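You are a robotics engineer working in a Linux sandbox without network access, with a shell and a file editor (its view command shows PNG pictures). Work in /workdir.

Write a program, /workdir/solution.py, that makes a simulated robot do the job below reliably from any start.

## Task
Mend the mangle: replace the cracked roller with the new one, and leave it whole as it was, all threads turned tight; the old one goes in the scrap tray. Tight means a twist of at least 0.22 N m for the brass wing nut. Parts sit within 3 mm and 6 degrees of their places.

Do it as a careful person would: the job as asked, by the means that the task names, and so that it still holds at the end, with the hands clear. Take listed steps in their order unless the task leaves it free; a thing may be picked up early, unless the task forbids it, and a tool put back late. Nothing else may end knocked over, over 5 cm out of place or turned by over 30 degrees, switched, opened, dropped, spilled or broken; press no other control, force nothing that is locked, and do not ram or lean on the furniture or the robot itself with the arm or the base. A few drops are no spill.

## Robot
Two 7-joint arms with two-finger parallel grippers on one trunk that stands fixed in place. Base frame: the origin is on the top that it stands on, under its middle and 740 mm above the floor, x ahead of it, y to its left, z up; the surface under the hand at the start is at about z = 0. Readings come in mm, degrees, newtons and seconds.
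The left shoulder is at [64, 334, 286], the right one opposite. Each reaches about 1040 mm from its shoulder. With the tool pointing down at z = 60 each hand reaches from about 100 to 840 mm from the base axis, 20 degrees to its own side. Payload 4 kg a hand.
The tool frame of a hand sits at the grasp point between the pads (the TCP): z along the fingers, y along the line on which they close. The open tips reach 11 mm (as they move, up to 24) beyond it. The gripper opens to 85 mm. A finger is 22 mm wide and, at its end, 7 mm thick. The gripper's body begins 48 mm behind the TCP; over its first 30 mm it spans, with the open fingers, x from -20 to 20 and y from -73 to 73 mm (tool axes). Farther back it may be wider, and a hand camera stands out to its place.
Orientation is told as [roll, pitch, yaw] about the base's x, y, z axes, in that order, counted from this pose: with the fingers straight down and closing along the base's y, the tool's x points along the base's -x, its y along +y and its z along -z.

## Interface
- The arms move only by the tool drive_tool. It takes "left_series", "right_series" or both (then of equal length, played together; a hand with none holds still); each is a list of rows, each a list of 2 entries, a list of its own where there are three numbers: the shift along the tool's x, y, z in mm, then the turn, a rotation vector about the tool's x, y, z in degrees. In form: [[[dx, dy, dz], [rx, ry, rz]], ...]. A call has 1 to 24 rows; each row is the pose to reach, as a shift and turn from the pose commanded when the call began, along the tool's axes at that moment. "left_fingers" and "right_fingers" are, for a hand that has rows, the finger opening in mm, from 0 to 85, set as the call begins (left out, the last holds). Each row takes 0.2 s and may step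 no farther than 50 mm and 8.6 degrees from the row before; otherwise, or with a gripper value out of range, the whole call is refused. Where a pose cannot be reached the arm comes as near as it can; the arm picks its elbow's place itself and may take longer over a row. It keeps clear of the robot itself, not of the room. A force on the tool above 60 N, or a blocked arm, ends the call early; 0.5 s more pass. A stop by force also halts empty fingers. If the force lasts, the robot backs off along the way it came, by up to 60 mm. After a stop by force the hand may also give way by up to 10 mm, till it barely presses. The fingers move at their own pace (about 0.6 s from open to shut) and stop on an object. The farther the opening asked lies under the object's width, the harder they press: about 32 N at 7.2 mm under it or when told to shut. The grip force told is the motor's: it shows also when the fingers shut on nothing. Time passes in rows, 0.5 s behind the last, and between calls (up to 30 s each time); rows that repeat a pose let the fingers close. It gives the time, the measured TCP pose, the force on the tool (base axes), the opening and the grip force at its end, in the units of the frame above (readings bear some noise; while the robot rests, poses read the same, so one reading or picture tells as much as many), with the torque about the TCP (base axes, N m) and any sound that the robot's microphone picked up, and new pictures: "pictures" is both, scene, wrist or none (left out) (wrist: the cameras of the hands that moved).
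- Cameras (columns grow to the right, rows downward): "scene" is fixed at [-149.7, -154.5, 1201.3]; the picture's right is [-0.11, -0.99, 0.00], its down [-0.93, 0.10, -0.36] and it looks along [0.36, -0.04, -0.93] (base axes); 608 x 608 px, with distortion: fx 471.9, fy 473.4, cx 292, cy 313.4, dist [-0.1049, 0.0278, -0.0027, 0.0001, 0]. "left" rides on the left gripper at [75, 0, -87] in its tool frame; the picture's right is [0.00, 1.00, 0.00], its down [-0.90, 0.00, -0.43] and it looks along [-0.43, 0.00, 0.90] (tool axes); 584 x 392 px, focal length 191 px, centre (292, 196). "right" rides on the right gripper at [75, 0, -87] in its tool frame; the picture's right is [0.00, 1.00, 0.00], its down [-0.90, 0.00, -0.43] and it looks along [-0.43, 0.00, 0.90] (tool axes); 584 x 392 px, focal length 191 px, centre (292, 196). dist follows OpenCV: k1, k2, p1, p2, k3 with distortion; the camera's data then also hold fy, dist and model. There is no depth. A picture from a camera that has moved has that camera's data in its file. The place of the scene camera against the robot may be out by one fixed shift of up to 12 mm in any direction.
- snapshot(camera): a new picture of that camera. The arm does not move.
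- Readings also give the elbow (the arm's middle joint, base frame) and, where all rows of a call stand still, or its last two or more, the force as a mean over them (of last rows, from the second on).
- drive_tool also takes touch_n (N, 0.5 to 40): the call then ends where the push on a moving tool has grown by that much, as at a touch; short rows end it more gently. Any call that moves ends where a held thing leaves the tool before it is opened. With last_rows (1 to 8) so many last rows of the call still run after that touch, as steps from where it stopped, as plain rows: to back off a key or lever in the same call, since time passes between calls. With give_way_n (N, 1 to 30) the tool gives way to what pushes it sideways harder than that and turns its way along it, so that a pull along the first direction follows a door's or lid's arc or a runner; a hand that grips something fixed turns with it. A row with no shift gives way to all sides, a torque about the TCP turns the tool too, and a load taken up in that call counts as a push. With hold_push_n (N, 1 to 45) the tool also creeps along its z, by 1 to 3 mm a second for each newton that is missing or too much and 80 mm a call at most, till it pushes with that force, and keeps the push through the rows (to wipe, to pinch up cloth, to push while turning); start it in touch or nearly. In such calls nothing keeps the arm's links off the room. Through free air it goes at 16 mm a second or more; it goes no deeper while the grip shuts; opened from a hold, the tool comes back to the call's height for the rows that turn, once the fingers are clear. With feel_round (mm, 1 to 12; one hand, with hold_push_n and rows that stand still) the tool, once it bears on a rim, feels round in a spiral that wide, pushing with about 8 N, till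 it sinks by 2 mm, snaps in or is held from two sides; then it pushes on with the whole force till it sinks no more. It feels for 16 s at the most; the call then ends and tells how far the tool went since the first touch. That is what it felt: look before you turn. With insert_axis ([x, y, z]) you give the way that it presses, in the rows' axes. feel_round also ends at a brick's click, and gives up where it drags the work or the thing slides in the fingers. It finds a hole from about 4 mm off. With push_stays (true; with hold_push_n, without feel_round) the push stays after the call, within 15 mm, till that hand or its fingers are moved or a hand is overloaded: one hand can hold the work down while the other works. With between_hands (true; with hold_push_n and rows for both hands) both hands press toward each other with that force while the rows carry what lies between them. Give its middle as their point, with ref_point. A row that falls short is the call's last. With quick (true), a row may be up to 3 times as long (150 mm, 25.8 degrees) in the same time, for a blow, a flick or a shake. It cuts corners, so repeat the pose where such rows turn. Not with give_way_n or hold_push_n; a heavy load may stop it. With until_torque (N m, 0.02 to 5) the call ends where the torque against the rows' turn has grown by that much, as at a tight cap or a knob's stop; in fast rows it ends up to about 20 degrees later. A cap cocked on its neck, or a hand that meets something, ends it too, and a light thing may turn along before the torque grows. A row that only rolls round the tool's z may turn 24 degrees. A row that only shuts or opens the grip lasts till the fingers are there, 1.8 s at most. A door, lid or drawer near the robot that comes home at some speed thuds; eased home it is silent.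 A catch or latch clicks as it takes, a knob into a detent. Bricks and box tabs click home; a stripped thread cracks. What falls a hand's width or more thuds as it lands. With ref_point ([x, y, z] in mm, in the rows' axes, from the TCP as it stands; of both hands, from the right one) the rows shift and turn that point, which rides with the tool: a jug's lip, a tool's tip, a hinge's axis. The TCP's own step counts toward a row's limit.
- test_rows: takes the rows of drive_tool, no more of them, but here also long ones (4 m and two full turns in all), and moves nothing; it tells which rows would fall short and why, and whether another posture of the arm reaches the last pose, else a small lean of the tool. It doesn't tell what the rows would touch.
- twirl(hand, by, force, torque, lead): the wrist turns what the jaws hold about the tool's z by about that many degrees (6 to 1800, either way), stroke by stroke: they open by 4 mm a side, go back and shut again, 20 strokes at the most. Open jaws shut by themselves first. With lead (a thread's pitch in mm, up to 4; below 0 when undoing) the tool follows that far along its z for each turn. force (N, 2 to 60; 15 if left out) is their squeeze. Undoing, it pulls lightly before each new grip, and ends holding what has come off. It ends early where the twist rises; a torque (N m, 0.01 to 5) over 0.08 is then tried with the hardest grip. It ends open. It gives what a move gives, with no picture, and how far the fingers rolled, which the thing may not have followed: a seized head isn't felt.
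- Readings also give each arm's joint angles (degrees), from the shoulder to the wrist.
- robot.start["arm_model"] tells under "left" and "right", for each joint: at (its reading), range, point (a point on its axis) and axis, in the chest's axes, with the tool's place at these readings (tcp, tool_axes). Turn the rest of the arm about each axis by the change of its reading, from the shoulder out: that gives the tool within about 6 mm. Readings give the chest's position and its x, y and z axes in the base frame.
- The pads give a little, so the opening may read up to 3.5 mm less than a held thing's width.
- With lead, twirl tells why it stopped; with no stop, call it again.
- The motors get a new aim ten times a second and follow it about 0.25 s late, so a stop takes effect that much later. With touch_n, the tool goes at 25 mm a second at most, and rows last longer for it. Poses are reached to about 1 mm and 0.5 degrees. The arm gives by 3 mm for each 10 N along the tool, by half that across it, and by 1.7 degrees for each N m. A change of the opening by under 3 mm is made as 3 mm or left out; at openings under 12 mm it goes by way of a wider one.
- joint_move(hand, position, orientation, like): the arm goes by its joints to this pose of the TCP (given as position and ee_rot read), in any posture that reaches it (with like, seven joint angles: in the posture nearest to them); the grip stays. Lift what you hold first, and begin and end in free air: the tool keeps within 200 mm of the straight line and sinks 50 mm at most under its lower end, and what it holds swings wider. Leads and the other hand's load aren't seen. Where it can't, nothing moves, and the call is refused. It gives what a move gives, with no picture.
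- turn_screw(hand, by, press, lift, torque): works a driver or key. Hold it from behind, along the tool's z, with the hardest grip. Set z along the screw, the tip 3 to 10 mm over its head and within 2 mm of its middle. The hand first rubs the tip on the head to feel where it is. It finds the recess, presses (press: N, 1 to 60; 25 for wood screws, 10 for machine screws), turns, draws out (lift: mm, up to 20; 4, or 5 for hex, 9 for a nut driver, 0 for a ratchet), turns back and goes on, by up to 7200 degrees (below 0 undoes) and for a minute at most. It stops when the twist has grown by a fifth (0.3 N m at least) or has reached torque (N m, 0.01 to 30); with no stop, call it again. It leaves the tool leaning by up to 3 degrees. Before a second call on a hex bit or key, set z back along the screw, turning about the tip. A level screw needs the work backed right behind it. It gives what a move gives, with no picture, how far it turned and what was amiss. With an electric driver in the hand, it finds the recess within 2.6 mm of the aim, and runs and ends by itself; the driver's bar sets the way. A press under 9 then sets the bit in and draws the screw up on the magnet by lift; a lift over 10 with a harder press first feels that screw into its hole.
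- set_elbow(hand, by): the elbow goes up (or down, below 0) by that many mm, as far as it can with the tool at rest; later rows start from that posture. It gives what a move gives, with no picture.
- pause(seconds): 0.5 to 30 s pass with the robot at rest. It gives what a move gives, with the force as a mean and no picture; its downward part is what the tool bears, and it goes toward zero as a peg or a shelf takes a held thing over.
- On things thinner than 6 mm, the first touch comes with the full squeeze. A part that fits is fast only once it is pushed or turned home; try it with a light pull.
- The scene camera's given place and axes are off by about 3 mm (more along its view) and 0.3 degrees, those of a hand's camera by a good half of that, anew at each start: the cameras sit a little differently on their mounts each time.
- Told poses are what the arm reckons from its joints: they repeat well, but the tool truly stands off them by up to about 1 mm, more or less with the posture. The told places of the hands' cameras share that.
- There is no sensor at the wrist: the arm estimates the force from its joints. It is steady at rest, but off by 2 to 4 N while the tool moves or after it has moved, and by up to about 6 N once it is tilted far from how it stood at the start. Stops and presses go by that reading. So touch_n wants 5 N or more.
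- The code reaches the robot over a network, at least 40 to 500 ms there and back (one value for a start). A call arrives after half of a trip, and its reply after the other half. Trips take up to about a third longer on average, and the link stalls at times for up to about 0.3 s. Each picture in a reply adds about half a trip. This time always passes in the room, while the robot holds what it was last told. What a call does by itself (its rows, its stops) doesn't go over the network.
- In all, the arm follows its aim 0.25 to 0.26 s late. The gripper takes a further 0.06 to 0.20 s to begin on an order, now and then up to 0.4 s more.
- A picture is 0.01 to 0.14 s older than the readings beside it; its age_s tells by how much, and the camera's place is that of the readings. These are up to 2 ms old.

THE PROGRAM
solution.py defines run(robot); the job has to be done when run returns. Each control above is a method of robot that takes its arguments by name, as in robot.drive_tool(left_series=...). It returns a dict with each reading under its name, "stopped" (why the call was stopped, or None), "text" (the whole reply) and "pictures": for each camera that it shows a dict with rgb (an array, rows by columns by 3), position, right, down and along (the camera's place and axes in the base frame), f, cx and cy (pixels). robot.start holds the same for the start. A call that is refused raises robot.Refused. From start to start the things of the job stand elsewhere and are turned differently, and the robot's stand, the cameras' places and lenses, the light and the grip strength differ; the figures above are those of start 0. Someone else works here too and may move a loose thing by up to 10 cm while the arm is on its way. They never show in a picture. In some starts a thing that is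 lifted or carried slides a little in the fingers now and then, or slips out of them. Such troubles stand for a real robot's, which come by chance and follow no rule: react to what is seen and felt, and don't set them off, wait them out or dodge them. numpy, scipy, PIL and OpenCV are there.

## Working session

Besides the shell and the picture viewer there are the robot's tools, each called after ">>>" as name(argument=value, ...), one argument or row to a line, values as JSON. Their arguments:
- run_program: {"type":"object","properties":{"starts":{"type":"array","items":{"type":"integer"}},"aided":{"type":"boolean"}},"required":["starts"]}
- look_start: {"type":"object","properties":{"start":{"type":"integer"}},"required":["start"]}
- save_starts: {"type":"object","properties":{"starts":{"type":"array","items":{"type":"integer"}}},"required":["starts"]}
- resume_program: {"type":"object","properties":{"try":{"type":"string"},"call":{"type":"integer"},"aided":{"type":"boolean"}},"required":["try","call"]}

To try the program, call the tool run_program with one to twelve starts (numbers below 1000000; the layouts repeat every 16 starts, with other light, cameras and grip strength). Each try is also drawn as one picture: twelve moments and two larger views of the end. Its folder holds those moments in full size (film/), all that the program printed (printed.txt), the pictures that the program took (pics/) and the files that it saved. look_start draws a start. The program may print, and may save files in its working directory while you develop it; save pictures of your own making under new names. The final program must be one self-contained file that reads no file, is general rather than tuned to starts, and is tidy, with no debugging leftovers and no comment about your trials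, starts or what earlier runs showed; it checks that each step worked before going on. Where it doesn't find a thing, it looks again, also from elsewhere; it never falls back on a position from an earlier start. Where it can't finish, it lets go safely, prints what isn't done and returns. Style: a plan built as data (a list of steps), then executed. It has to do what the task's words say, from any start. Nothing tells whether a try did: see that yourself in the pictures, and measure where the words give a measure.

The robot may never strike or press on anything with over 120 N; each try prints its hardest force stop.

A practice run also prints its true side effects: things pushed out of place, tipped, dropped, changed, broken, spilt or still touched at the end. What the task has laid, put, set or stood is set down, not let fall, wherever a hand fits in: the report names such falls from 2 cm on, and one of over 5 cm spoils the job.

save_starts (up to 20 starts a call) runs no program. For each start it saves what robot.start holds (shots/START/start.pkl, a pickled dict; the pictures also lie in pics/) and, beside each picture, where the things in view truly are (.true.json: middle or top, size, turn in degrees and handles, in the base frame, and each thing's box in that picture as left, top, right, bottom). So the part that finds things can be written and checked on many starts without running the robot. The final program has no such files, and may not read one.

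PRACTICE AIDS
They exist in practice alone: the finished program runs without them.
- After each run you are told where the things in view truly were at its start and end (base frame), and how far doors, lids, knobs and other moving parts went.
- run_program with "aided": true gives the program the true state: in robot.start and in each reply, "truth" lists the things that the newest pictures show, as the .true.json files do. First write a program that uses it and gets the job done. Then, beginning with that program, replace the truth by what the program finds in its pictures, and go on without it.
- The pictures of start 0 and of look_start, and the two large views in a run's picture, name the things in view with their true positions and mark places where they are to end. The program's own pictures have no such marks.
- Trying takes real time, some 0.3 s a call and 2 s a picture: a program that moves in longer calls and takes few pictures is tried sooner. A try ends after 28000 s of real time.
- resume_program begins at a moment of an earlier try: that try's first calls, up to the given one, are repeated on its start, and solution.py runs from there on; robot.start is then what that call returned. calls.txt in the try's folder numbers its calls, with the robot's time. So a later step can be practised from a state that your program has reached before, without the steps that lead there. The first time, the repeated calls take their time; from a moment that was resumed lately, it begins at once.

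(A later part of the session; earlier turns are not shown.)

>>> run_program(
  starts=[0,6,10,13,14,20],
  aided=true,
)

```text
start 0: the program ran to its end; ended at 469 s after 243 calls; force stops 0; side effects: none; picture: runs/010_start0/film.png
truly, at the start (base frame, mm): new roller middle [237.0, -59.0, 23.0], turned -178.0 degrees; pressure bar middle [245.0, -250.0, 186.0], turned -90.0 degrees; bearing block middle [245.0, -119.0, 137.0], turned 90.0 degrees; bearing block middle [245.0, -380.0, 137.0], turned -90.0 degrees; brass wing nut middle [245.0, -109.0, 204.0], turned -90.0 degrees; brass wing nut middle [245.0, -391.0, 204.0], turned -90.0 degrees; cracked roller middle [245.0, -250.0, 126.0], turned -90.0 degrees; mangle scrap top [170.0, -610.0, 4.0], turned -90.0 degrees; mangle leaflet middle [476.0, 173.0, 133.0], turned -90.0 degrees; table mangle crank middle [245.0, -282.0, 74.0], turned to 0.0 degrees (shut 0.0, open 360.0)
truly, at the end (base frame, mm): new roller middle [237.0, -59.0, 23.0], turned -178.0 degrees; pressure bar middle [489.0, -400.0, 8.0], turned -90.0 degrees; bearing block middle [416.0, -284.0, 11.0], turned 90.0 degrees; coil spring middle [413.0, -341.0, 15.0], turned -161.0 degrees; bearing block middle [417.0, -401.0, 11.0], turned -90.0 degrees; coil spring middle [410.0, -468.0, 15.0], turned 103.0 degrees; brass wing nut middle [346.0, -250.0, 11.0], turned 67.0 degrees; brass wing nut middle [345.0, -330.0, 11.0], turned 67.0 degrees; cracked roller middle [170.0, -611.0, 26.0], turned 180.0 degrees; mangle scrap top [170.0, -610.0, 4.0], turned -90.0 degrees; table mangle crank middle [245.0, -282.0, 74.0], turned to 0.0 degrees (shut 0.0, open 360.0); mangle leaflet middle [476.0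, 173.0, 133.0], turned -90.0 degrees; scrap tray middle [170.0, -610.0, 14.0], turned -90.0 degrees
truly, parts that move: table mangle crank turns from 0 (shut) to 360 (open) degrees: 0 at the start, 0 to 0 on the way, 0 at the end
F [0.3, -0.1, 0.1] T [0.1, 0.19, -0.09] w 54.7 g 0.0  ..
       block ([245.0, -119.0, 137.0], 90.0, 0, [126.0, 148.0])
b0_grip t 407.3 p [245.1, -117.3, 157.5] r [0.0, 0.1, -90.0] F [-0.4, -4.2, 14.9] T [0.27, -0.06, 0.03] w 32.0 g 32.0  ..
       block ([245.0, -120.0, 137.0], 90.0, 0, [126.0, 148.0])
b0_held t 411.0 p [245.0, -117.4, 272.3] r [-0.1, 0.0, -89.9] F [0.5, -1.0, -1.6] T [0.08, 0.11, -0.1] w 32.0 g 31.5  ..
       block ([245.0, -120.0, 251.0], 90.0, 0, [240.0, 263.0])
b0_low t 417.1 p [415.7, -281.4, 41.8] r [-0.1, 0.1, -89.9] F [0.4, 0.2, -1.6] T [-0.01, 0.17, -0.07] w 32.0 g 31.7  ..
       block ([416.0, -283.0, 21.0], 90.0, 0, [9.0, 32.0])
  set t 420.4 p [415.6, -281.2, 32.0] r [-0.1, 0.0, -89.9] F [0.1, -0.7, -1.6] T [0.1, 0.15, -0.06] w 32.0 g 31.5  stopped in row 9 (right hand):..he tool changed by as much as was a
b0_open t 421.8 p [415.7, -281.2, 32.1] r [-0.1, 0.0, -89.9] F [0.0, -0.5, 0.5] T [0.11, 0.11, -0.07] w 54.7 g 0.1  ..
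       block ([416.0, -284.0, 11.0], 90.0, 0, [0.0, 22.0])
b0_left t 424.5 p [415.6, -331.5, 66.9] r [-0.1, 0.2, -89.9] F [-0.3, -0.3, 0.2] T [0.14, 0.1, -0.04] w 54.7 g 0.1  ..
       block ([416.0, -284.0, 11.0], 90.0, 0, [0.0, 22.0])
old_hov t 430.2 p [244.4, -300.5, 239.7] r [-0.2, 0.3, -89.9] F [0.0, -0.6, 1.3] T [0.02, 0.08, -0.01] w 70.7 g 0.1  ..
       cracked ([245.0, -250.0, 126.0], -90.0, 0, [103.0, 148.0])
old_grip t 437.0 p [244.6, -249.7, 137.4] r [0.2, 0.3, -89.8] F [-0.3, -1.5, 1.1] T [0.49, 0.21, 0.24] w 44.8 g 31.6  ..
       cracked ([245.0, -250.0, 126.0], -90.0, 0, [103.0, 148.0])
old_held t 441.2 p [245.8, -250.1, 275.6] r [-0.2, 0.1, -90.2] F [0.6, -1.1, -4.3] T [0.22, 0.22, -0.14] w 44.8 g 31.6  ..
       cracked ([246.0, -250.0, 264.0], -90.0, 1, [241.0, 287.0])
old_low t 448.5 p [170.4, -611.0, 50.6] r [-0.1, 0.0, 179.9] F [0.2, -0.6, -4.1] T [0.2, 0.1, -0.06] w 44.8 g 31.7  ..
       cracked ([170.0, -611.0, 33.0], 180.0, 5, [9.0, 58.0])
  set t 451.5 p [170.3, -610.9, 43.3] r [-0.1, 0.0, 180.0] F [0.0, -0.5, -3.3] T [0.12, 0.16, -0.09] w 44.8 g 32.2  stopped in row 8 (right hand):..he tool changed by as much as was a
old_open t 453.7 p [170.7, -610.0, 42.9] r [-0.2, 0.0, 180.0] F [-0.2, -0.9, -0.2] T [0.09, 0.09, -0.1] w 60.5 g 0.0  ..
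       cracked ([170.0, -611.0, 26.0], 180.0, 6, [2.0, 51.0])
old_left t 456.5 p [120.3, -610.0, 78.0] r [-0.2, 0.3, -180.0] F [1.0, -1.1, 0.4] T [0.25, 0.17, -0.06] w 60.5 g 0.2  ..
       cracked ([170.0, -611.0, 26.0], 180.0, 6, [2.0, 51.0])

start 6: the program ran to its end; ended at 403 s after 243 calls; force stops 0; side effects: none; picture: runs/010_start6/film.png
truly, at the start (base frame, mm): new roller middle [226.0, -55.0, 23.0], turned 178.0 degrees; pressure bar middle [245.0, -250.0, 186.0], turned -90.0 degrees; bearing block middle [245.0, -119.0, 137.0], turned 90.0 degrees; coil spring middle [245.0, -109.0, 163.0], turned -90.0 degrees; bearing block middle [245.0, -381.0, 137.0], turned -90.0 degrees; coil spring middle [245.0, -391.0, 163.0], turned -90.0 degrees; brass wing nut middle [245.0, -109.0, 204.0], turned -90.0 degrees; brass wing nut middle [245.0, -391.0, 204.0], turned -90.0 degrees; cracked roller middle [245.0, -250.0, 126.0], turned -90.0 degrees; mangle scrap top [170.0, -610.0, 4.0], turned -90.0 degrees; mangle leaflet middle [438.0, 220.0, 133.0], turned -90.0 degrees; table mangle crank middle [245.0, -283.0, 74.0], turned to 0.0 degrees (shut 0.0, open 360.0)
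truly, at the end (base frame, mm): new roller middle [226.0, -55.0, 23.0], turned 178.0 degrees; pressure bar middle [492.0, -399.0, 8.0], turned -90.0 degrees; bearing block middle [417.0, -285.0, 11.0], turned 90.0 degrees; coil spring middle [346.0, -410.0, 15.0], turned -90.0 degrees; bearing block middle [414.0, -397.0, 11.0], turned -90.0 degrees; coil spring middle [344.0, -489.0, 15.0], turned -90.0 degrees; brass wing nut middle [345.0, -248.0, 11.0], turned 67.0 degrees; brass wing nut middle [344.0, -329.0, 11.0], turned 68.0 degrees; cracked roller middle [171.0, -608.0, 26.0], turned -180.0 degrees; mangle scrap top [170.0, -610.0, 4.0], turned -90.0 degrees; table mangle crank middle [245.0, -283.0, 74.0], turned to 0.0 degrees (shut 0.0, open 360.0); mangle leaflet middle [438.0, 220.0, 133.0], turned -90.0 degrees; scrap tray middle [170.0, -610.0, 14.0], turned -90.0 degrees
truly, parts that move: table mangle crank turns from 0 (shut) to 360 (open) degrees: 0 at the start, 0 to 0 on the way, 0 at the end
1, 1.9, 1.3] T [-0.38, 0.02, -0.13] w 55.5 g 0.0  ..
       block ([245.0, -119.0, 137.0], 90.0, 0, [126.0, 148.0])
b0_grip t 352.9 p [245.1, -116.0, 157.4] r [0.3, 0.5, -90.0] F [1.3, -0.8, 6.8] T [0.04, 0.25, -0.09] w 32.0 g 43.8  ..
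       block ([245.0, -119.0, 137.0], 90.0, 0, [126.0, 148.0])
b0_held t 356.2 p [245.0, -116.6, 272.7] r [-0.1, -0.3, -90.0] F [1.1, 1.4, -1.7] T [-0.24, 0.18, 0.01] w 32.0 g 44.2  ..
       block ([245.0, -121.0, 252.0], 90.0, 1, [241.0, 264.0])
b0_low t 361.5 p [416.1, -281.8, 41.3] r [-0.1, -0.3, -90.0] F [0.6, 1.1, -2.8] T [-0.3, 0.1, 0.05] w 32.0 g 44.1  ..
       block ([417.0, -285.0, 21.0], 90.0, 1, [9.0, 32.0])
  set t 364.1 p [416.2, -281.4, 32.1] r [-0.1, -0.3, -90.0] F [0.1, 1.2, -1.0] T [-0.21, 0.18, 0.01] w 32.0 g 44.1  stopped in row 9 (right hand):..he tool changed by as much as was a
b0_open t 365.1 p [416.3, -281.4, 32.2] r [-0.1, -0.3, -90.0] F [0.3, 1.3, 1.3] T [-0.22, 0.19, 0.0] w 54.8 g 0.0  ..
       block ([417.0, -285.0, 11.0], 90.0, 0, [0.0, 22.0])
b0_left t 367.0 p [416.1, -331.4, 67.5] r [-0.1, -0.1, -90.0] F [0.8, 0.5, 0.7] T [-0.01, 0.14, -0.02] w 54.8 g 0.0  ..
       block ([417.0, -285.0, 11.0], 90.0, 0, [0.0, 22.0])
old_hov t 372.1 p [244.6, -299.9, 239.1] r [-0.3, 0.2, -89.9] F [1.3, 0.9, 0.6] T [-0.19, 0.16, -0.07] w 70.8 g 0.0  ..
       cracked ([245.0, -250.0, 126.0], -90.0, 0, [103.0, 148.0])
old_grip t 377.4 p [244.8, -250.5, 137.7] r [-0.2, 0.2, -90.0] F [-0.5, -0.5, 2.8] T [0.47, 0.15, 0.17] w 44.8 g 43.7  ..
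       cracked ([245.0, -250.0, 126.0], -90.0, 1, [103.0, 149.0])
old_held t 381.1 p [245.2, -249.6, 275.0] r [0.4, -0.1, -89.9] F [1.9, 0.7, -5.6] T [-0.06, 0.21, -0.09] w 44.8 g 43.0  ..
       cracked ([246.0, -249.0, 263.0], -90.0, 2, [239.0, 287.0])
old_low t 386.9 p [170.1, -609.3, 49.8] r [-0.2, 0.0, -179.9] F [1.3, 1.5, -3.6] T [-0.2, 0.32, -0.08] w 44.8 g 43.8  ..
       cracked ([171.0, -609.0, 38.0], -180.0, 1, [15.0, 61.0])
  set t 389.8 p [170.1, -609.0, 38.5] r [-0.2, 0.1, -179.9] F [2.0, 0.3, -1.5] T [-0.17, 0.4, 0.02] w 44.8 g 43.1  stopped in row 10 (right hand)..the tool changed by as much as was 
old_open t 391.8 p [170.8, -608.1, 38.4] r [-0.2, 0.1, -179.9] F [1.4, 0.4, 2.1] T [-0.14, 0.32, -0.03] w 60.0 g 0.2  ..
       cracked ([171.0, -608.0, 26.0], -180.0, 6, [2.0, 51.0])
old_left t 393.7 p [120.9, -607.8, 73.5] r [-0.3, 0.3, -179.9] F [1.1, 1.6, 1.6] T [-0.22, 0.36, -0.05] w 60.0 g 0.1  ..
       cracked ([171.0, -608.0, 26.0], -180.0, 6, [2.0, 51.0])

start 10: the program ran to its end; ended at 438 s after 243 calls; force stops 0; side effects: none; picture: runs/010_start10/film.png
truly, at the start (base frame, mm): new roller middle [220.0, 73.0, 28.0], turned -27.0 degrees; pressure bar middle [245.0, -250.0, 186.0], turned -90.0 degrees; bearing block middle [245.0, -119.0, 137.0], turned 90.0 degrees; coil spring middle [245.0, -109.0, 163.0], turned -90.0 degrees; bearing block middle [245.0, -380.0, 137.0], turned -90.0 degrees; coil spring middle [245.0, -391.0, 163.0], turned -90.0 degrees; brass wing nut middle [245.0, -109.0, 204.0], turned -90.0 degrees; brass wing nut middle [245.0, -391.0, 204.0], turned -90.0 degrees; cracked roller middle [245.0, -250.0, 126.0], turned -90.0 degrees; mangle scrap top [170.0, -610.0, 4.0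], turned -90.0 degrees; mangle leaflet middle [495.0, 186.0, 133.0], turned -91.0 degrees; table mangle crank middle [245.0, -282.0, 74.0], turned to 0.0 degrees (shut 0.0, open 360.0)
truly, at the end (base frame, mm): new roller middle [220.0, 73.0, 28.0], turned -27.0 degrees; pressure bar middle [491.0, -401.0, 8.0], turned -89.0 degrees; bearing block middle [416.0, -284.0, 11.0], turned 90.0 degrees; coil spring middle [345.0, -411.0, 15.0], turned -90.0 degrees; bearing block middle [416.0, -398.0, 11.0], turned -90.0 degrees; coil spring middle [346.0, -490.0, 15.0], turned -90.0 degrees; brass wing nut middle [345.0, -251.0, 11.0], turned 67.0 degrees; brass wing nut middle [347.0, -330.0, 11.0], turned 67.0 degrees; cracked roller middle [171.0, -612.0, 26.0], turned -180.0 degrees; mangle scrap top [170.0, -610.0, 4.0], turned -90.0 degrees; table mangle crank middle [245.0, -282.0, 74.0], turned to 0.0 degrees (shut 0.0, open 360.0); mangle leaflet middle [495.0, 186.0, 133.0], turned -91.0 degrees; scrap tray middle [170.0, -610.0, 14.0], turned -90.0 degrees; roller rest middle [238.0, 108.0, 6.0], turned -117.0 degrees
truly, parts that move: table mangle crank turns from 0 (shut) to 360 (open) degrees: 0 at the start, 0 to 0 on the way, 0 at the end
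12, -0.19, -0.02] w 54.7 g 0.1  ..
       block ([245.0, -119.0, 137.0], 90.0, 0, [126.0, 148.0])
b0_grip t 382.9 p [245.0, -116.8, 157.4] r [0.1, 0.6, -90.2] F [-5.0, -1.5, 11.7] T [0.26, -0.39, -0.07] w 31.9 g 28.9  ..
       block ([245.0, -119.0, 137.0], 90.0, 0, [126.0, 148.0])
b0_held t 386.2 p [245.0, -116.3, 272.6] r [-0.1, -0.3, -89.7] F [-0.2, 0.0, -1.3] T [0.19, -0.03, -0.05] w 31.9 g 28.3  ..
       block ([245.0, -119.0, 252.0], 90.0, 1, [240.0, 263.0])
b0_low t 391.0 p [415.0, -282.1, 41.1] r [0.1, -0.6, -89.7] F [-1.1, 0.2, -1.2] T [0.11, -0.07, 0.04] w 31.9 g 28.9  ..
       block ([415.0, -285.0, 21.0], 90.0, 1, [9.0, 32.0])
  set t 393.8 p [415.2, -281.5, 32.1] r [0.0, -0.6, -89.7] F [-2.4, -0.7, -2.3] T [0.18, -0.29, 0.0] w 31.9 g 28.6  stopped in row 9 (right hand):..he tool changed by as much as was a
b0_open t 395.9 p [416.0, -282.3, 32.1] r [0.0, -0.6, -89.7] F [-2.3, -0.4, 0.2] T [0.15, -0.26, -0.03] w 54.7 g 0.0  ..
       block ([416.0, -284.0, 11.0], 90.0, 0, [0.0, 22.0])
b0_left t 398.1 p [416.2, -331.8, 66.9] r [0.0, -0.5, -89.7] F [-1.3, 0.2, 0.1] T [0.04, -0.09, 0.03] w 54.7 g 0.1  ..
       block ([416.0, -284.0, 11.0], 90.0, 0, [0.0, 22.0])
old_hov t 403.7 p [244.5, -300.4, 240.1] r [-0.1, 0.1, -90.1] F [-1.0, 0.7, -0.1] T [0.04, -0.11, 0.07] w 70.8 g 0.1  ..
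       cracked ([245.0, -250.0, 126.0], -90.0, 0, [103.0, 148.0])
old_grip t 409.0 p [244.7, -250.2, 137.2] r [0.0, 0.2, -90.1] F [-0.6, -0.2, 1.0] T [0.2, -0.05, -0.03] w 44.9 g 29.1  ..
       cracked ([245.0, -250.0, 126.0], -90.0, 0, [103.0, 148.0])
old_held t 412.8 p [245.1, -249.3, 275.0] r [-0.1, 0.2, -90.1] F [-2.0, 0.2, -4.9] T [-0.03, -0.3, -0.07] w 44.9 g 28.7  ..
       cracked ([245.0, -249.0, 264.0], -90.0, 0, [241.0, 286.0])
old_low t 418.4 p [170.2, -608.8, 50.6] r [0.0, 0.0, -180.0] F [-1.6, -0.1, -4.8] T [0.13, -0.19, -0.04] w 44.9 g 28.9  ..
       cracked ([170.0, -609.0, 39.0], -180.0, 0, [16.0, 62.0])
  set t 421.6 p [170.1, -609.1, 38.2] r [-0.1, 0.0, 180.0] F [-1.7, -0.7, -4.0] T [0.2, -0.36, -0.03] w 44.9 g 28.6  stopped in row 11 (right hand)..the tool changed by as much as was 
old_open t 423.1 p [170.2, -609.1, 38.2] r [0.0, -0.1, 180.0] F [-0.7, -0.1, 0.1] T [0.09, -0.18, -0.07] w 60.0 g 0.0  ..
       cracked ([171.0, -612.0, 26.0], -180.0, 6, [2.0, 51.0])
old_left t 425.4 p [119.4, -608.7, 73.2] r [-0.1, 0.1, 180.0] F [-0.9, -1.1, -0.2] T [0.33, -0.18, -0.02] w 60.0 g 0.0  ..
       cracked ([171.0, -612.0, 26.0], -180.0, 6, [2.0, 51.0])

start 13: the program ran to its end; ended at 397 s after 243 calls; force stops 0; side effects: none; picture: runs/010_start13/film.png
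truly, at the start (base frame, mm): new roller middle [183.0, 66.0, 28.0], turned 31.0 degrees; pressure bar middle [245.0, -250.0, 186.0], turned -90.0 degrees; bearing block middle [245.0, -119.0, 137.0], turned 90.0 degrees; coil spring middle [245.0, -109.0, 163.0], turned -90.0 degrees; bearing block middle [245.0, -381.0, 137.0], turned -90.0 degrees; coil spring middle [245.0, -391.0, 163.0], turned -90.0 degrees; brass wing nut middle [245.0, -109.0, 204.0], turned -90.0 degrees; brass wing nut middle [245.0, -391.0, 204.0], turned -90.0 degrees; cracked roller middle [245.0, -250.0, 126.0], turned -90.0 degrees; mangle scrap top [170.0, -610.0, 4.0], turned -90.0 degrees; mangle leaflet middle [453.0, 147.0, 133.0], turned -88.0 degrees; table mangle crank middle [245.0, -283.0, 74.0], turned to 0.0 degrees (shut 0.0, open 360.0)
truly, at the end (base frame, mm): new roller middle [183.0, 66.0, 28.0], turned 31.0 degrees; pressure bar middle [489.0, -399.0, 8.0], turned -90.0 degrees; bearing block middle [417.0, -284.0, 11.0], turned 90.0 degrees; coil spring middle [345.0, -413.0, 15.0], turned -91.0 degrees; bearing block middle [415.0, -398.0, 11.0], turned -90.0 degrees; coil spring middle [344.0, -490.0, 15.0], turned -90.0 degrees; brass wing nut middle [344.0, -250.0, 11.0], turned 68.0 degrees; brass wing nut middle [345.0, -330.0, 11.0], turned 67.0 degrees; cracked roller middle [171.0, -608.0, 26.0], turned 180.0 degrees; mangle scrap top [170.0, -610.0, 4.0], turned -90.0 degrees; table mangle crank middle [245.0, -283.0, 74.0], turned to 0.0 degrees (shut 0.0, open 360.0); mangle leaflet middle [453.0, 147.0, 133.0], turned -88.0 degrees; scrap tray middle [170.0, -610.0, 14.0], turned -90.0 degrees
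truly, parts that move: table mangle crank turns from 0 (shut) to 360 (open) degrees: 0 at the start, 0 to 0 on the way, 0 at the end
1] T [-0.53, -0.04, 0.0] w 54.9 g 0.1  ..
       block ([245.0, -119.0, 137.0], 90.0, 0, [126.0, 148.0])
b0_grip t 348.9 p [245.4, -117.0, 157.7] r [0.0, 0.3, -90.2] F [-0.2, 3.6, 9.0] T [-0.74, -0.02, -0.01] w 31.9 g 38.0  ..
       block ([246.0, -119.0, 137.0], 90.0, 0, [126.0, 148.0])
b0_held t 352.0 p [245.2, -116.8, 273.3] r [0.1, -0.4, -90.2] F [1.0, 3.7, -2.0] T [-0.47, -0.01, -0.19] w 31.9 g 38.6  ..
       block ([246.0, -119.0, 252.0], 90.0, 1, [241.0, 263.0])
b0_low t 357.1 p [416.4, -281.3, 41.3] r [0.1, -0.3, -90.2] F [0.6, 2.6, -2.8] T [-0.31, 0.02, -0.11] w 31.9 g 37.5  ..
       block ([416.0, -284.0, 21.0], 90.0, 1, [9.0, 32.0])
  set t 359.5 p [416.4, -280.9, 31.9] r [0.1, -0.4, -90.2] F [-0.6, 2.7, -0.4] T [-0.33, -0.13, -0.1] w 31.9 g 37.8  stopped in row 9 (right hand):..he tool changed by as much as was a
b0_open t 360.6 p [416.5, -281.0, 32.0] r [0.1, -0.4, -90.2] F [0.7, 1.3, 1.9] T [-0.18, -0.01, -0.12] w 54.9 g 0.0  ..
       block ([417.0, -284.0, 11.0], 90.0, 0, [0.0, 22.0])
b0_left t 362.6 p [416.2, -331.0, 67.8] r [0.1, -0.2, -90.2] F [0.1, 5.4, 0.1] T [-0.79, 0.03, -0.06] w 54.9 g 0.0  ..
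       block ([417.0, -284.0, 11.0], 90.0, 0, [0.0, 22.0])
old_hov t 367.2 p [244.7, -300.5, 239.7] r [-0.3, 0.5, -90.2] F [-0.8, 2.7, 0.9] T [-0.38, -0.11, -0.06] w 70.7 g 0.0  ..
       cracked ([245.0, -250.0, 126.0], -90.0, 0, [103.0, 148.0])
old_grip t 372.3 p [245.1, -250.4, 136.7] r [0.1, 0.0, -89.8] F [0.6, 2.3, 1.5] T [-0.25, 0.13, -0.11] w 45.0 g 37.3  ..
       cracked ([245.0, -250.0, 126.0], -90.0, 1, [103.0, 149.0])
old_held t 376.5 p [244.4, -249.5, 274.8] r [0.1, -0.1, -89.7] F [-1.1, 2.7, -5.0] T [-0.45, -0.19, -0.07] w 45.0 g 37.8  ..
       cracked ([245.0, -249.0, 264.0], -90.0, 1, [241.0, 287.0])
old_low t 381.6 p [171.3, -608.6, 49.7] r [0.1, -0.1, -179.9] F [0.3, 2.9, -4.3] T [-0.5, -0.05, -0.2] w 45.0 g 37.4  ..
       cracked ([172.0, -609.0, 39.0], 180.0, 1, [16.0, 62.0])
  set t 384.5 p [170.6, -609.4, 37.4] r [-0.2, 0.0, -179.9] F [0.9, 2.5, -2.7] T [-0.28, 0.03, -0.08] w 45.0 g 37.6  stopped in row 11 (right hand)..the tool changed by as much as was 
old_open t 385.5 p [170.8, -609.8, 37.3] r [-0.2, 0.0, -179.9] F [-0.7, 2.4, 2.4] T [-0.35, -0.17, -0.09] w 60.1 g 0.0  ..
       cracked ([171.0, -608.0, 26.0], 180.0, 6, [2.0, 51.0])
old_left t 387.3 p [120.3, -609.4, 71.0] r [-0.2, 0.1, -179.8] F [1.0, 3.0, 0.7] T [-0.37, 0.08, -0.08] w 60.1 g 0.0  ..
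       cracked ([171.0, -608.0, 26.0], 180.0, 6, [2.0, 51.0])

start 14: the program ran to its end; ended at 418 s after 243 calls; force stops 2, the hardest at 75 N; side effects: none; picture: runs/010_start14/film.png
truly, at the start (base frame, mm): new roller middle [113.0, -147.0, 23.0], turned 87.0 degrees; pressure bar middle [245.0, -250.0, 186.0], turned -90.0 degrees; bearing block middle [245.0, -119.0, 137.0], turned 90.0 degrees; coil spring middle [245.0, -109.0, 163.0], turned -90.0 degrees; bearing block middle [245.0, -380.0, 137.0], turned -90.0 degrees; brass wing nut middle [245.0, -109.0, 204.0], turned -90.0 degrees; brass wing nut middle [245.0, -391.0, 204.0], turned -90.0 degrees; cracked roller middle [245.0, -250.0, 126.0], turned -90.0 degrees; mangle scrap top [170.0, -610.0, 4.0], turned -90.0 degrees; mangle leaflet middle [458.0, 113.0, 133.0], turned -95.0 degrees; table mangle crank middle [245.0, -282.0, 74.0], turned to 0.0 degrees (shut 0.0, open 360.0)
truly, at the end (base frame, mm): new roller middle [113.0, -147.0, 23.0], turned 87.0 degrees; pressure bar middle [489.0, -399.0, 8.0], turned -90.0 degrees; bearing block middle [416.0, -283.0, 11.0], turned 91.0 degrees; coil spring middle [343.0, -408.0, 15.0], turned -89.0 degrees; bearing block middle [246.0, -381.0, 137.0], turned -90.0 degrees; coil spring middle [345.0, -492.0, 15.0], turned -96.0 degrees; brass wing nut middle [345.0, -251.0, 11.0], turned 68.0 degrees; brass wing nut middle [343.0, -330.0, 11.0], turned 66.0 degrees; cracked roller middle [172.0, -609.0, 30.0], turned 180.0 degrees; mangle scrap top [147.0, -610.0, 4.0], turned -90.0 degrees; table mangle crank middle [245.0, -282.0, 74.0], turned to 0.0 degrees (shut 0.0, open 360.0); mangle leaflet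 middle [458.0, 113.0, 133.0], turned -95.0 degrees; scrap tray middle [147.0, -610.0, 14.0], turned -90.0 degrees
truly, parts that move: table mangle crank turns from 0 (shut) to 360 (open) degrees: 0 at the start, 0 to 0 on the way, 0 at the end
.1, -0.4, 0.4] T [0.08, 0.02, 0.15] w 54.8 g 0.0  ..
       block ([245.0, -119.0, 137.0], 90.0, 0, [126.0, 148.0])
b0_grip t 366.6 p [245.0, -117.6, 157.5] r [-0.1, 0.5, -90.2] F [-2.6, -1.3, 4.7] T [0.24, -0.22, 0.15] w 31.9 g 34.9  ..
       block ([245.0, -119.0, 137.0], 90.0, 0, [126.0, 148.0])
b0_held t 369.9 p [244.9, -116.2, 273.2] r [0.0, 0.0, -89.7] F [0.1, -0.4, -2.8] T [0.08, -0.02, 0.06] w 31.9 g 34.6  ..
       block ([245.0, -118.0, 252.0], 90.0, 1, [240.0, 263.0])
b0_low t 374.8 p [414.7, -280.7, 40.5] r [-0.1, -0.4, -89.6] F [-0.1, -0.5, -3.7] T [0.12, -0.04, -0.05] w 31.9 g 34.8  ..
       block ([415.0, -284.0, 20.0], 90.0, 1, [9.0, 32.0])
  set t 377.4 p [415.6, -280.9, 31.6] r [0.0, -0.4, -89.6] F [0.5, -1.0, -3.2] T [0.08, 0.0, -0.09] w 31.9 g 35.0  stopped in row 9 (right hand):..he tool changed by as much as was a
b0_open t 379.5 p [415.6, -280.9, 31.6] r [0.0, -0.4, -89.6] F [0.0, -0.9, -1.0] T [0.13, -0.15, 0.0] w 54.8 g 0.0  ..
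       block ([416.0, -283.0, 11.0], 91.0, 0, [0.0, 22.0])
b0_left t 381.6 p [416.3, -331.5, 66.6] r [0.0, -0.3, -89.6] F [1.4, -0.5, -1.0] T [0.01, 0.2, 0.07] w 54.8 g 0.0  ..
       block ([416.0, -283.0, 11.0], 91.0, 0, [0.0, 22.0])
old_hov t 387.1 p [245.2, -299.7, 239.7] r [-0.3, 0.1, -89.9] F [-0.1, 0.3, -0.3] T [-0.14, 0.09, 0.03] w 70.8 g 0.0  ..
       cracked ([245.0, -250.0, 126.0], -90.0, 0, [103.0, 148.0])
old_grip t 392.8 p [245.0, -249.4, 137.5] r [0.2, 0.0, -90.0] F [-0.7, -0.2, -0.6] T [0.1, -0.1, 0.2] w 44.7 g 34.6  ..
       cracked ([245.0, -250.0, 126.0], -90.0, 0, [103.0, 148.0])
old_held t 396.5 p [244.8, -250.3, 275.4] r [0.0, 0.1, -90.2] F [0.1, -1.1, -6.1] T [0.1, 0.04, 0.02] w 44.7 g 34.6  ..
       cracked ([245.0, -252.0, 265.0], -90.0, 36, [173.0, 357.0])
old_low t 401.7 p [171.8, -609.6, 50.9] r [0.1, -0.6, -180.0] F [0.8, 0.4, -2.1] T [0.01, 0.1, 0.03] w 44.7 g 34.8  ..
       cracked ([172.0, -608.0, 36.0], -180.0, 8, [-1.0, 73.0])
  set t 404.1 p [170.5, -609.9, 45.2] r [-0.2, -0.9, 180.0] F [-1.3, 0.4, -3.3] T [-0.15, 0.15, -0.06] w 44.7 g 34.5  stopped in row 7 (right hand):..he tool changed by as much as was a
old_open t 405.1 p [171.1, -610.2, 44.7] r [0.1, -0.2, 179.9] F [0.5, -0.5, -1.3] T [0.12, 0.07, 0.07] w 60.1 g 0.0  ..
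       cracked ([172.0, -609.0, 30.0], 180.0, 6, [1.0, 59.0])
old_left t 407.4 p [120.8, -610.2, 79.0] r [0.0, -0.1, -180.0] F [1.2, -0.2, -1.2] T [-0.06, 0.05, 0.12] w 60.1 g 0.1  ..
       cracked ([172.0, -609.0, 30.0], 180.0, 6, [1.0, 59.0])

start 20: the program ran to its end; ended at 482 s after 243 calls; force stops 0; side effects: none; picture: runs/010_start20/film.png
truly, at the start (base frame, mm): new roller middle [227.0, 64.0, 28.0], turned 19.0 degrees; pressure bar middle [245.0, -250.0, 186.0], turned -90.0 degrees; bearing block middle [245.0, -119.0, 137.0], turned 90.0 degrees; bearing block middle [245.0, -381.0, 137.0], turned -90.0 degrees; brass wing nut middle [245.0, -109.0, 204.0], turned -90.0 degrees; brass wing nut middle [245.0, -391.0, 204.0], turned -90.0 degrees; cracked roller middle [245.0, -250.0, 126.0], turned -90.0 degrees; mangle scrap top [170.0, -610.0, 4.0], turned -90.0 degrees; mangle leaflet middle [474.0, 50.0, 133.0], turned -93.0 degrees; table mangle crank middle [245.0, -283.0, 74.0], turned to 0.0 degrees (shut 0.0, open 360.0)
truly, at the end (base frame, mm): new roller middle [227.0, 64.0, 28.0], turned 19.0 degrees; pressure bar middle [490.0, -398.0, 8.0], turned -90.0 degrees; bearing block middle [416.0, -282.0, 11.0], turned 90.0 degrees; coil spring middle [345.0, -411.0, 15.0], turned -100.0 degrees; bearing block middle [414.0, -399.0, 11.0], turned -90.0 degrees; coil spring middle [346.0, -489.0, 15.0], turned -90.0 degrees; brass wing nut middle [345.0, -250.0, 11.0], turned 67.0 degrees; brass wing nut middle [70.0, -467.0, 8.0], turned 31.0 degrees; cracked roller middle [170.0, -613.0, 26.0], turned -180.0 degrees; mangle scrap top [170.0, -610.0, 4.0], turned -90.0 degrees; table mangle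 crank middle [245.0, -283.0, 74.0], turned to 0.0 degrees (shut 0.0, open 360.0); scrap tray middle [170.0, -610.0, 14.0], turned -90.0 degrees; mangle leaflet middle [474.0, 50.0, 133.0], turned -93.0 degrees
truly, parts that move: table mangle crank turns from 0 (shut) to 360 (open) degrees: 0 at the start, 0 to 0 on the way, 0 at the end
14, -0.13, -0.04] w 55.8 g 0.0  ..
       block ([245.0, -119.0, 137.0], 90.0, 0, [126.0, 148.0])
b0_grip t 420.5 p [244.8, -116.7, 157.6] r [0.3, 0.4, -90.0] F [-4.5, -2.1, 10.4] T [0.37, -0.28, -0.06] w 32.0 g 41.8  ..
       block ([244.0, -119.0, 137.0], 90.0, 0, [126.0, 148.0])
b0_held t 424.4 p [245.8, -116.7, 273.0] r [-0.3, -0.1, -90.0] F [-1.2, 0.2, -3.0] T [0.25, -0.31, -0.08] w 32.0 g 42.2  ..
       block ([245.0, -119.0, 252.0], 90.0, 1, [240.0, 263.0])
b0_low t 429.2 p [416.0, -279.8, 41.6] r [-0.1, -0.2, -90.0] F [-0.8, -0.7, -2.3] T [0.29, -0.15, -0.19] w 32.0 g 41.9  ..
       block ([415.0, -282.0, 21.0], 90.0, 1, [9.0, 32.0])
  set t 432.6 p [416.0, -279.8, 32.1] r [-0.3, -0.2, -90.0] F [-0.8, -1.2, -2.7] T [0.3, -0.15, -0.09] w 32.0 g 41.4  stopped in row 10 (right hand)..the tool changed by as much as was 
b0_open t 433.9 p [416.1, -279.8, 32.2] r [-0.2, -0.2, -90.0] F [-0.8, -1.2, 0.0] T [0.35, -0.19, -0.06] w 55.8 g 0.1  ..
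       block ([416.0, -282.0, 11.0], 90.0, 0, [0.0, 22.0])
b0_left t 436.9 p [415.9, -328.9, 66.9] r [-0.2, -0.1, -90.0] F [-1.2, 0.5, 0.2] T [-0.01, -0.12, 0.0] w 55.8 g 0.0  ..
       block ([416.0, -282.0, 11.0], 90.0, 0, [0.0, 22.0])
old_hov t 443.5 p [244.7, -299.1, 240.1] r [-0.2, 0.1, -90.1] F [-0.2, 0.7, 0.1] T [0.12, -0.03, -0.12] w 71.0 g 0.1  ..
       cracked ([245.0, -250.0, 126.0], -90.0, 0, [103.0, 148.0])
old_grip t 450.5 p [244.7, -249.6, 137.5] r [0.2, 0.1, -90.2] F [-1.1, -0.5, 0.9] T [0.14, -0.26, -0.1] w 44.9 g 42.2  ..
       cracked ([244.0, -250.0, 126.0], -90.0, 1, [103.0, 149.0])
old_held t 454.9 p [245.0, -250.7, 275.6] r [0.1, 0.2, -90.2] F [-1.1, 0.2, -5.5] T [0.21, -0.13, -0.12] w 44.9 g 41.5  ..
       cracked ([245.0, -251.0, 263.0], -90.0, 1, [241.0, 286.0])
old_low t 460.8 p [171.3, -609.4, 49.8] r [0.1, 0.0, -179.6] F [-0.3, -0.3, -4.6] T [0.14, -0.2, -0.05] w 44.9 g 41.4  ..
       cracked ([170.0, -610.0, 38.0], -180.0, 1, [15.0, 61.0])
  set t 464.5 p [171.1, -611.4, 38.0] r [0.1, 0.0, -179.7] F [-0.4, 0.2, -2.4] T [0.1, 0.12, -0.08] w 44.9 g 41.8  stopped in row 10 (right hand)..the tool changed by as much as was 
old_open t 466.0 p [170.9, -611.5, 38.0] r [0.2, 0.0, -179.7] F [-0.6, 0.2, 0.0] T [0.03, -0.13, -0.03] w 60.1 g 0.1  ..
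       cracked ([170.0, -613.0, 26.0], -180.0, 6, [2.0, 51.0])
old_left t 469.1 p [121.2, -611.7, 73.0] r [0.1, 0.2, -179.7] F [-0.9, 0.2, 1.2] T [0.06, -0.23, -0.14] w 60.1 g 0.0  ..
       cracked ([170.0, -613.0, 26.0], -180.0, 6, [2.0, 51.0])
```

```bash
cd /workdir; ls -ld --time-style=full-iso runs/*/printed.txt | tail -6
```

```text
-rw-r--r-- 1 agent agent 11474 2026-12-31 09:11:29.249317556 +0000 runs/010_start0/printed.txt
-rw-r--r-- 1 agent agent 11535 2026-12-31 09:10:54.034483962 +0000 runs/010_start10/printed.txt
-rw-r--r-- 1 agent agent 11525 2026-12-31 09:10:25.856092583 +0000 runs/010_start13/printed.txt
-rw-r--r-- 1 agent agent 11650 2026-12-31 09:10:35.298974044 +0000 runs/010_start14/printed.txt
-rw-r--r-- 1 agent agent 11553 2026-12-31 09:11:39.269324147 +0000 runs/010_start20/printed.txt
-rw-r--r-- 1 agent agent 11460 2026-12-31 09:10:24.542820076 +0000 runs/010_start6/printed.txt
```

```bash
cd /workdir && f(){ sed 's/ T \[[^]]*\]//; s/ g [0-9.]* / /; s/\.0\([],]\)/\1/g' runs/010_start$1/printed.txt | tr '\n' '~' | sed 's/\.\.~      //g' | tr '~' '\n'; }; echo S0; f 0 | grep '^s[01]_' | cut -c1-200; echo S14; f 14 | grep -A1 '^b1_\|^s1_[lo]' | cut -c1-220 | head -12; echo S20; f 20 | grep  '^n1_\|^turn' | cut -c1-220; echo; for s in 6 10 13; do f $s | grep '_held' | cut -c1-200 | sed 's/ r \[.* w / w /'; done
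```

```text
S0
s0_hov t 307.3 p [245.6, -158.5, 240] r [-0.4, 0.2, -89.9] F [-1, -0.9, 0.9] w 50.6   spring ([245, -109, 163], -90, 0, [148, 178])
s0_grip t 313.1 p [244.8, -109, 182.8] r [-0.2, -0.1, -89.7] F [-0.5, 0.5, 0.1] w 21.1   spring ([245, -109, 163], -90, 0, [148, 178])
s0_held t 316.4 p [244.5, -109.3, 275] r [0, 0.1, -90.2] F [-0.3, 0.3, 0.9] w 21.1   spring ([245, -109, 255], -90, 0, [240, 270])
s0_low t 322.2 p [346.3, -410.7, 46.8] r [0.2, 0.1, -90.2] F [0, -0.4, 0.7] w 21.1   spring ([347, -411, 27], -100, 0, [12, 42])
s0_open t 327.9 p [346.4, -410.1, 35.1] r [0.2, 0.1, -90.2] F [0.4, -0.3, 0.2] w 44.8   spring ([347, -410, 15], -100, 0, [0, 30])
s0_left t 330.8 p [346.3, -461.3, 70.1] r [0.2, 0.2, -90.2] F [0.2, 0.6, 0.3] w 44.8   spring ([347, -410, 15], -100, 0, [0, 30])
s1_hov t 341.1 p [244.8, -341, 240] r [0, 0.2, 89.9] F [-0.2, -1.4, 1.6] w 49.9   spring ([245, -391, 163], -90, 0, [148, 178])
s1_grip t 346.5 p [244.9, -391.1, 181.6] r [-0.1, 0, 89.9] F [-0.7, -1.4, 1.3] w 21.1   spring ([245, -391, 163], -90, 0, [148, 178])
s1_held t 349.2 p [245.2, -390.5, 250] r [-0.1, 0, 89.9] F [-0.1, 0.5, 0.7] w 0.0  stopped in row 8 (right hand):.. left the tool; the commanded pose 
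s1_low t 354.0 p [345.2, -489.7, 45.4] r [0.1, 0, 89.9] F [1, -0.3, 1] w 0.0   spring ([347, -410, 15], -100, 0, [0, 30])
s1_open t 360.3 p [346, -489.9, 23.8] r [0, 0.1, 89.9] F [0.2, -0.2, 0.8] w 45.4   spring ([347, -410, 15], -100, 0, [0, 30])
s1_left t 363.1 p [345.8, -439.6, 58.6] r [-0.1, 0.2, 89.9] F [0, -0.3, -0.7] w 45.4   spring None
S14
s1_low t 323.0 p [346.1, -490.9, 46.4] r [0.1, -0.3, 89.8] F [-0.3, -0.6, -1.2] w 21.2   spring ([345, -492, 28], -96, 0, [13, 43])
  set t 326.3 p [346.1, -490.2, 33.6] r [0.2, -0.4, 89.9] F [0.5, 0.3, -0.4] w 21.2  stopped in row 12 (right hand)..the tool changed by as much as was 
s1_open t 327.6 p [346.1, -490.1, 33.6] r [0.2, -0.4, 89.9] F [0.5, 0.2, -1.2] w 45.1   spring ([345, -492, 15], -96, 0, [0, 30])
s1_left t 330.6 p [346.6, -439.8, 69.7] r [0.1, -0.2, 89.9] F [-0.6, -2.1, -1.7] w 45.1   spring ([343, -408, 15], -89, 0, [0, 30])
b1_hov t 335.4 p [245.3, -332.8, 240.3] r [0.3, 0, 89.8] F [-0.6, -1, -0.4] w 55.2   block ([245, -380, 137], -90, 0, [126, 148])
b1_grip t 340.4 p [245.1, -382.6, 157.8] r [-0.1, 0.4, 89.9] F [-1.7, 1, 11.8] w 31.9   block ([245, -380, 137], -90, 0, [126, 148])
b1_held t 342.3 p [245.1, -383.9, 190] r [-0.1, 0.3, 89.9] F [-0.7, 0.3, -2.5] w 7.6  stopped in row 5 (right hand):.. left the tool; the commanded pose 
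       block ([245, -381, 137], -90, 0, [126, 148])
b1_low t 344.7 p [245.5, -384.2, 190] r [2.4, 0.2, 90.3] F [-3.8, 0.8, -0.3] w 8.8  stopped in row 2 (right hand):..he tool passed its limit at 74 N (t
       block ([245, -381, 137], -90, 0, [126, 148])
--
b1_open t 348.2 p [245.5, -384.3, 190.2] r [0.7, 0.2, 90.1] F [-1, -0.9, -0.9] w 54.8   block ([245, -381, 137], -90, 0, [126, 148])
S20
turn 0 0.7 t 29.1 p [245, -108.6, 221.9] r [0.4, 0.1, -90.3] F [-1.1, 0.7, -9.5] w 16.0 [-13, 41, -100.7, 118.7, 42.2, 75.2, -14.4] ..
turn 5 0.6 t 73.5 p [245.2, -109.1, 225.2] r [0.2, 0.3, -90.3] F [-1.3, 0.3, -10] w 14.8 [-15.1, 37.1, -98.5, 118.3, 38.9, 72.3, -9.5] ..
turn 11 0.4 t 126.6 p [245.2, -108.8, 228.5] r [0.1, -0.1, -90.2] F [0.1, 0.3, -8] w 14.8 [-12.3, 43.5, -103.4, 117.7, 43.1, 78.8, -16.4] ..
turn 12 3.6 t 135.2 p [245, -108.5, 232.3] r [0.2, 0.1, -90.3] F [-0.5, -0.5, 0] w 14.8 [-12.6, 43.5, -104.2, 117.4, 43, 79.4, -16.5] ..
n1_hov t 157.9 p [244.9, -390.5, 279.3] r [0, 0.1, 90] F [-0.1, 0.1, 0.6] w 51.9   nut ([245, -391, 204], -90, 0, [194, 215])
turn 0 0.6 t 165.8 p [244.7, -390.9, 221.1] r [0.4, 0.3, -90] F [-0.3, -0.3, -8.2] w 16.0 [-66.7, 67.8, -135.8, 131.5, 42.2, 104, 9.4] ..
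turn 5 0.5 t 207.1 p [244.9, -390.9, 223.7] r [0.3, 0.2, -89.8] F [-0.8, 1.3, -9.4] w 14.8 [-78, 57.9, -128.3, 130.9, 41.9, 92.6, 24.7] ..
turn 11 0.7 t 257.2 p [245, -391.3, 227.3] r [0.3, 0.1, -89.9] F [0.7, 0.4, -7.7] w 14.8 [-79.3, 56.8, -128.1, 130.4, 41.4, 92, 26.3] ..
turn 12 3.3 t 265.6 p [245.2, -391.9, 230.5] r [-0.1, 0.2, -89.9] F [-0.8, -0.8, 0] w 14.8 [-79.5, 56.6, -128.1, 129.6, 41, 92.4, 26.9] ..
n1_held t 266.7 p [244.3, -390, 271.1] r [0, 0.3, -89.9] F [0.1, -1.2, -0.3] w 14.8   nut ([195, -376, 152], -3, 97, [129, 175])
n1_low t 270.5 p [344.5, -330.1, 37.6] r [-0.3, 0.1, -89.9] F [-1.4, -1.1, 0.6] w 0.0   nut ([345, -250, 11], 67, 0, [0, 21])
n1_open t 276.3 p [345.4, -329.8, 24.2] r [-0.1, 0.2, -89.9] F [-0.9, -0.4, 0.1] w 45.2   nut ([345, -250, 11], 67, 0, [0, 21])
n1_left t 279.3 p [344.8, -380.4, 58.3] r [-0.1, 0.3, -90] F [-0.9, 0.3, 0.9] w 45.2   nut ([345, -250, 11], 67, 0, [0, 21])

n0_held t 122.9 p [245.2, -108.2, 270.7] w 14.8   nut ([245, -107, 255], 67, 1, [244, 266])
n1_held t 236.8 p [245, -390.9, 270.9] w 14.8   nut ([246, -390, 255], 67, 1, [245, 266])
bar_held t 257.6 p [245.4, -250.1, 275] w 34.0   bar ([246, -250, 258], -90, 0, [250, 266])
s0_held t 281.1 p [245.7, -109.1, 275.3] w 21.2   spring ([246, -110, 256], -90, 1, [241, 271])
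s1_held t 307.1 p [244.6, -391.3, 274.8] w 21.2   spring ([246, -391, 255], -90, 1, [240, 270])
b1_held t 329.4 p [244.7, -383.1, 271.8] w 32.0   block ([245, -380, 251], -90, 0, [240, 262])
b0_held t 356.2 p [245, -116.6, 272.7] w 32.0   block ([245, -121, 252], 90, 1, [241, 264])
old_held t 381.1 p [245.2, -249.6, 275] w 44.8   cracked ([246, -249, 263], -90, 2, [239, 287])
n0_held t 125.9 p [244.5, -108.5, 270.7] w 14.9   nut ([245, -108, 254], 67, 0, [244, 265])
n1_held t 247.4 p [244.7, -391, 270.6] w 14.9   nut ([245, -391, 256], 67, 0, [245, 266])
bar_held t 272.5 p [245.1, -250.3, 274.8] w 34.1   bar ([245, -250, 258], -89, 0, [249, 266])
s0_held t 299.7 p [244.7, -108.7, 275.1] w 21.1   spring ([245, -109, 256], -90, 0, [241, 271])
s1_held t 330.4 p [245, -391.6, 274.3] w 21.1   spring ([245, -392, 256], -90, 0, [241, 271])
b1_held t 355.5 p [245.1, -383.1, 272.2] w 31.9   block ([245, -380, 252], -90, 0, [240, 263])
b0_held t 386.2 p [245, -116.3, 272.6] w 31.9   block ([245, -119, 252], 90, 1, [240, 263])
old_held t 412.8 p [245.1, -249.3, 275] w 44.9   cracked ([245, -249, 264], -90, 0, [241, 286])
n0_held t 122.4 p [245.3, -109.9, 270.3] w 14.9   nut ([245, -111, 254], 67, 0, [243, 265])
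n1_held t 233.8 p [244.9, -390.8, 270.9] w 14.9   nut ([245, -391, 255], 67, 0, [244, 265])
bar_held t 253.4 p [245, -249.7, 275.2] w 34.1   bar ([245, -249, 258], -90, 0, [250, 266])
s0_held t 276.8 p [245.7, -108.8, 275.2] w 21.1   spring ([246, -109, 256], -90, 0, [241, 271])
s1_held t 304.3 p [244.4, -390.8, 274.7] w 21.1   spring ([245, -391, 257], -91, 0, [242, 272])
b1_held t 325.6 p [244.6, -383.6, 272.5] w 31.9   block ([244, -380, 252], -90, 1, [240, 263])
b0_held t 352.0 p [245.2, -116.8, 273.3] w 31.9   block ([246, -119, 252], 90, 1, [241, 263])
old_held t 376.5 p [244.4, -249.5, 274.8] w 45.0   cracked ([245, -249, 264], -90, 1, [241, 287])
```

```bash
cd /workdir && R=runs/010_start6; python3 dev/mont.py $R/{over,n1_left,s0_hov,s1_left,b0_hov,b0_left,old_hov,empty0,empty1}.pkl -c 3 --crop 42,0,542,300 -o dev/a.png;  L=""; for n in n0_low s0_held b0_held; do for s in 0 6 10 13 14 20; do L="$L runs/010_start$s/$n.pkl"; done; done; python3 dev/mont.py $L -c 6 -s 2.2 --crop 237,170,347,290 -o dev/b.png; grep -h '^jm' runs/010_*/printed.txt | sed 's/ F.* g / /'
```

```text
jm t 17.0 p [329.9, -299.7, 400.1] r [0.2, 0.1, -180.0] 0.2 [7.0, -5.9, 0.6, 94.9, 0.2, 90.9, -6.4] ..
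jm t 16.2 p [330.2, -300.1, 399.9] r [-0.1, -0.1, -180.0] 0.0 [6.4, -5.8, 0.4, 94.8, 0.0, 91.0, -6.0] ..
jm t 16.9 p [330.0, -300.6, 400.0] r [-0.1, -0.1, 179.8] 0.0 [3.9, -5.7, -1.7, 94.7, -0.3, 91.1, -5.8] ..
jm t 16.1 p [330.1, -299.9, 399.8] r [0.0, -0.2, 179.8] 0.1 [1.1, -5.5, -4.3, 94.7, -0.4, 91.1, -5.6] ..
jm t 16.6 p [329.9, -300.0, 399.6] r [0.1, 0.1, 179.7] 0.1 [5.5, -5.9, -0.6, 95.0, 0.1, 90.8, -6.4] ..
jm t 16.3 p [330.4, -300.1, 399.6] r [-0.1, 0.0, 179.9] 0.1 [10.4, -5.9, 3.8, 95.1, 0.3, 90.8, -6.7] ..
```

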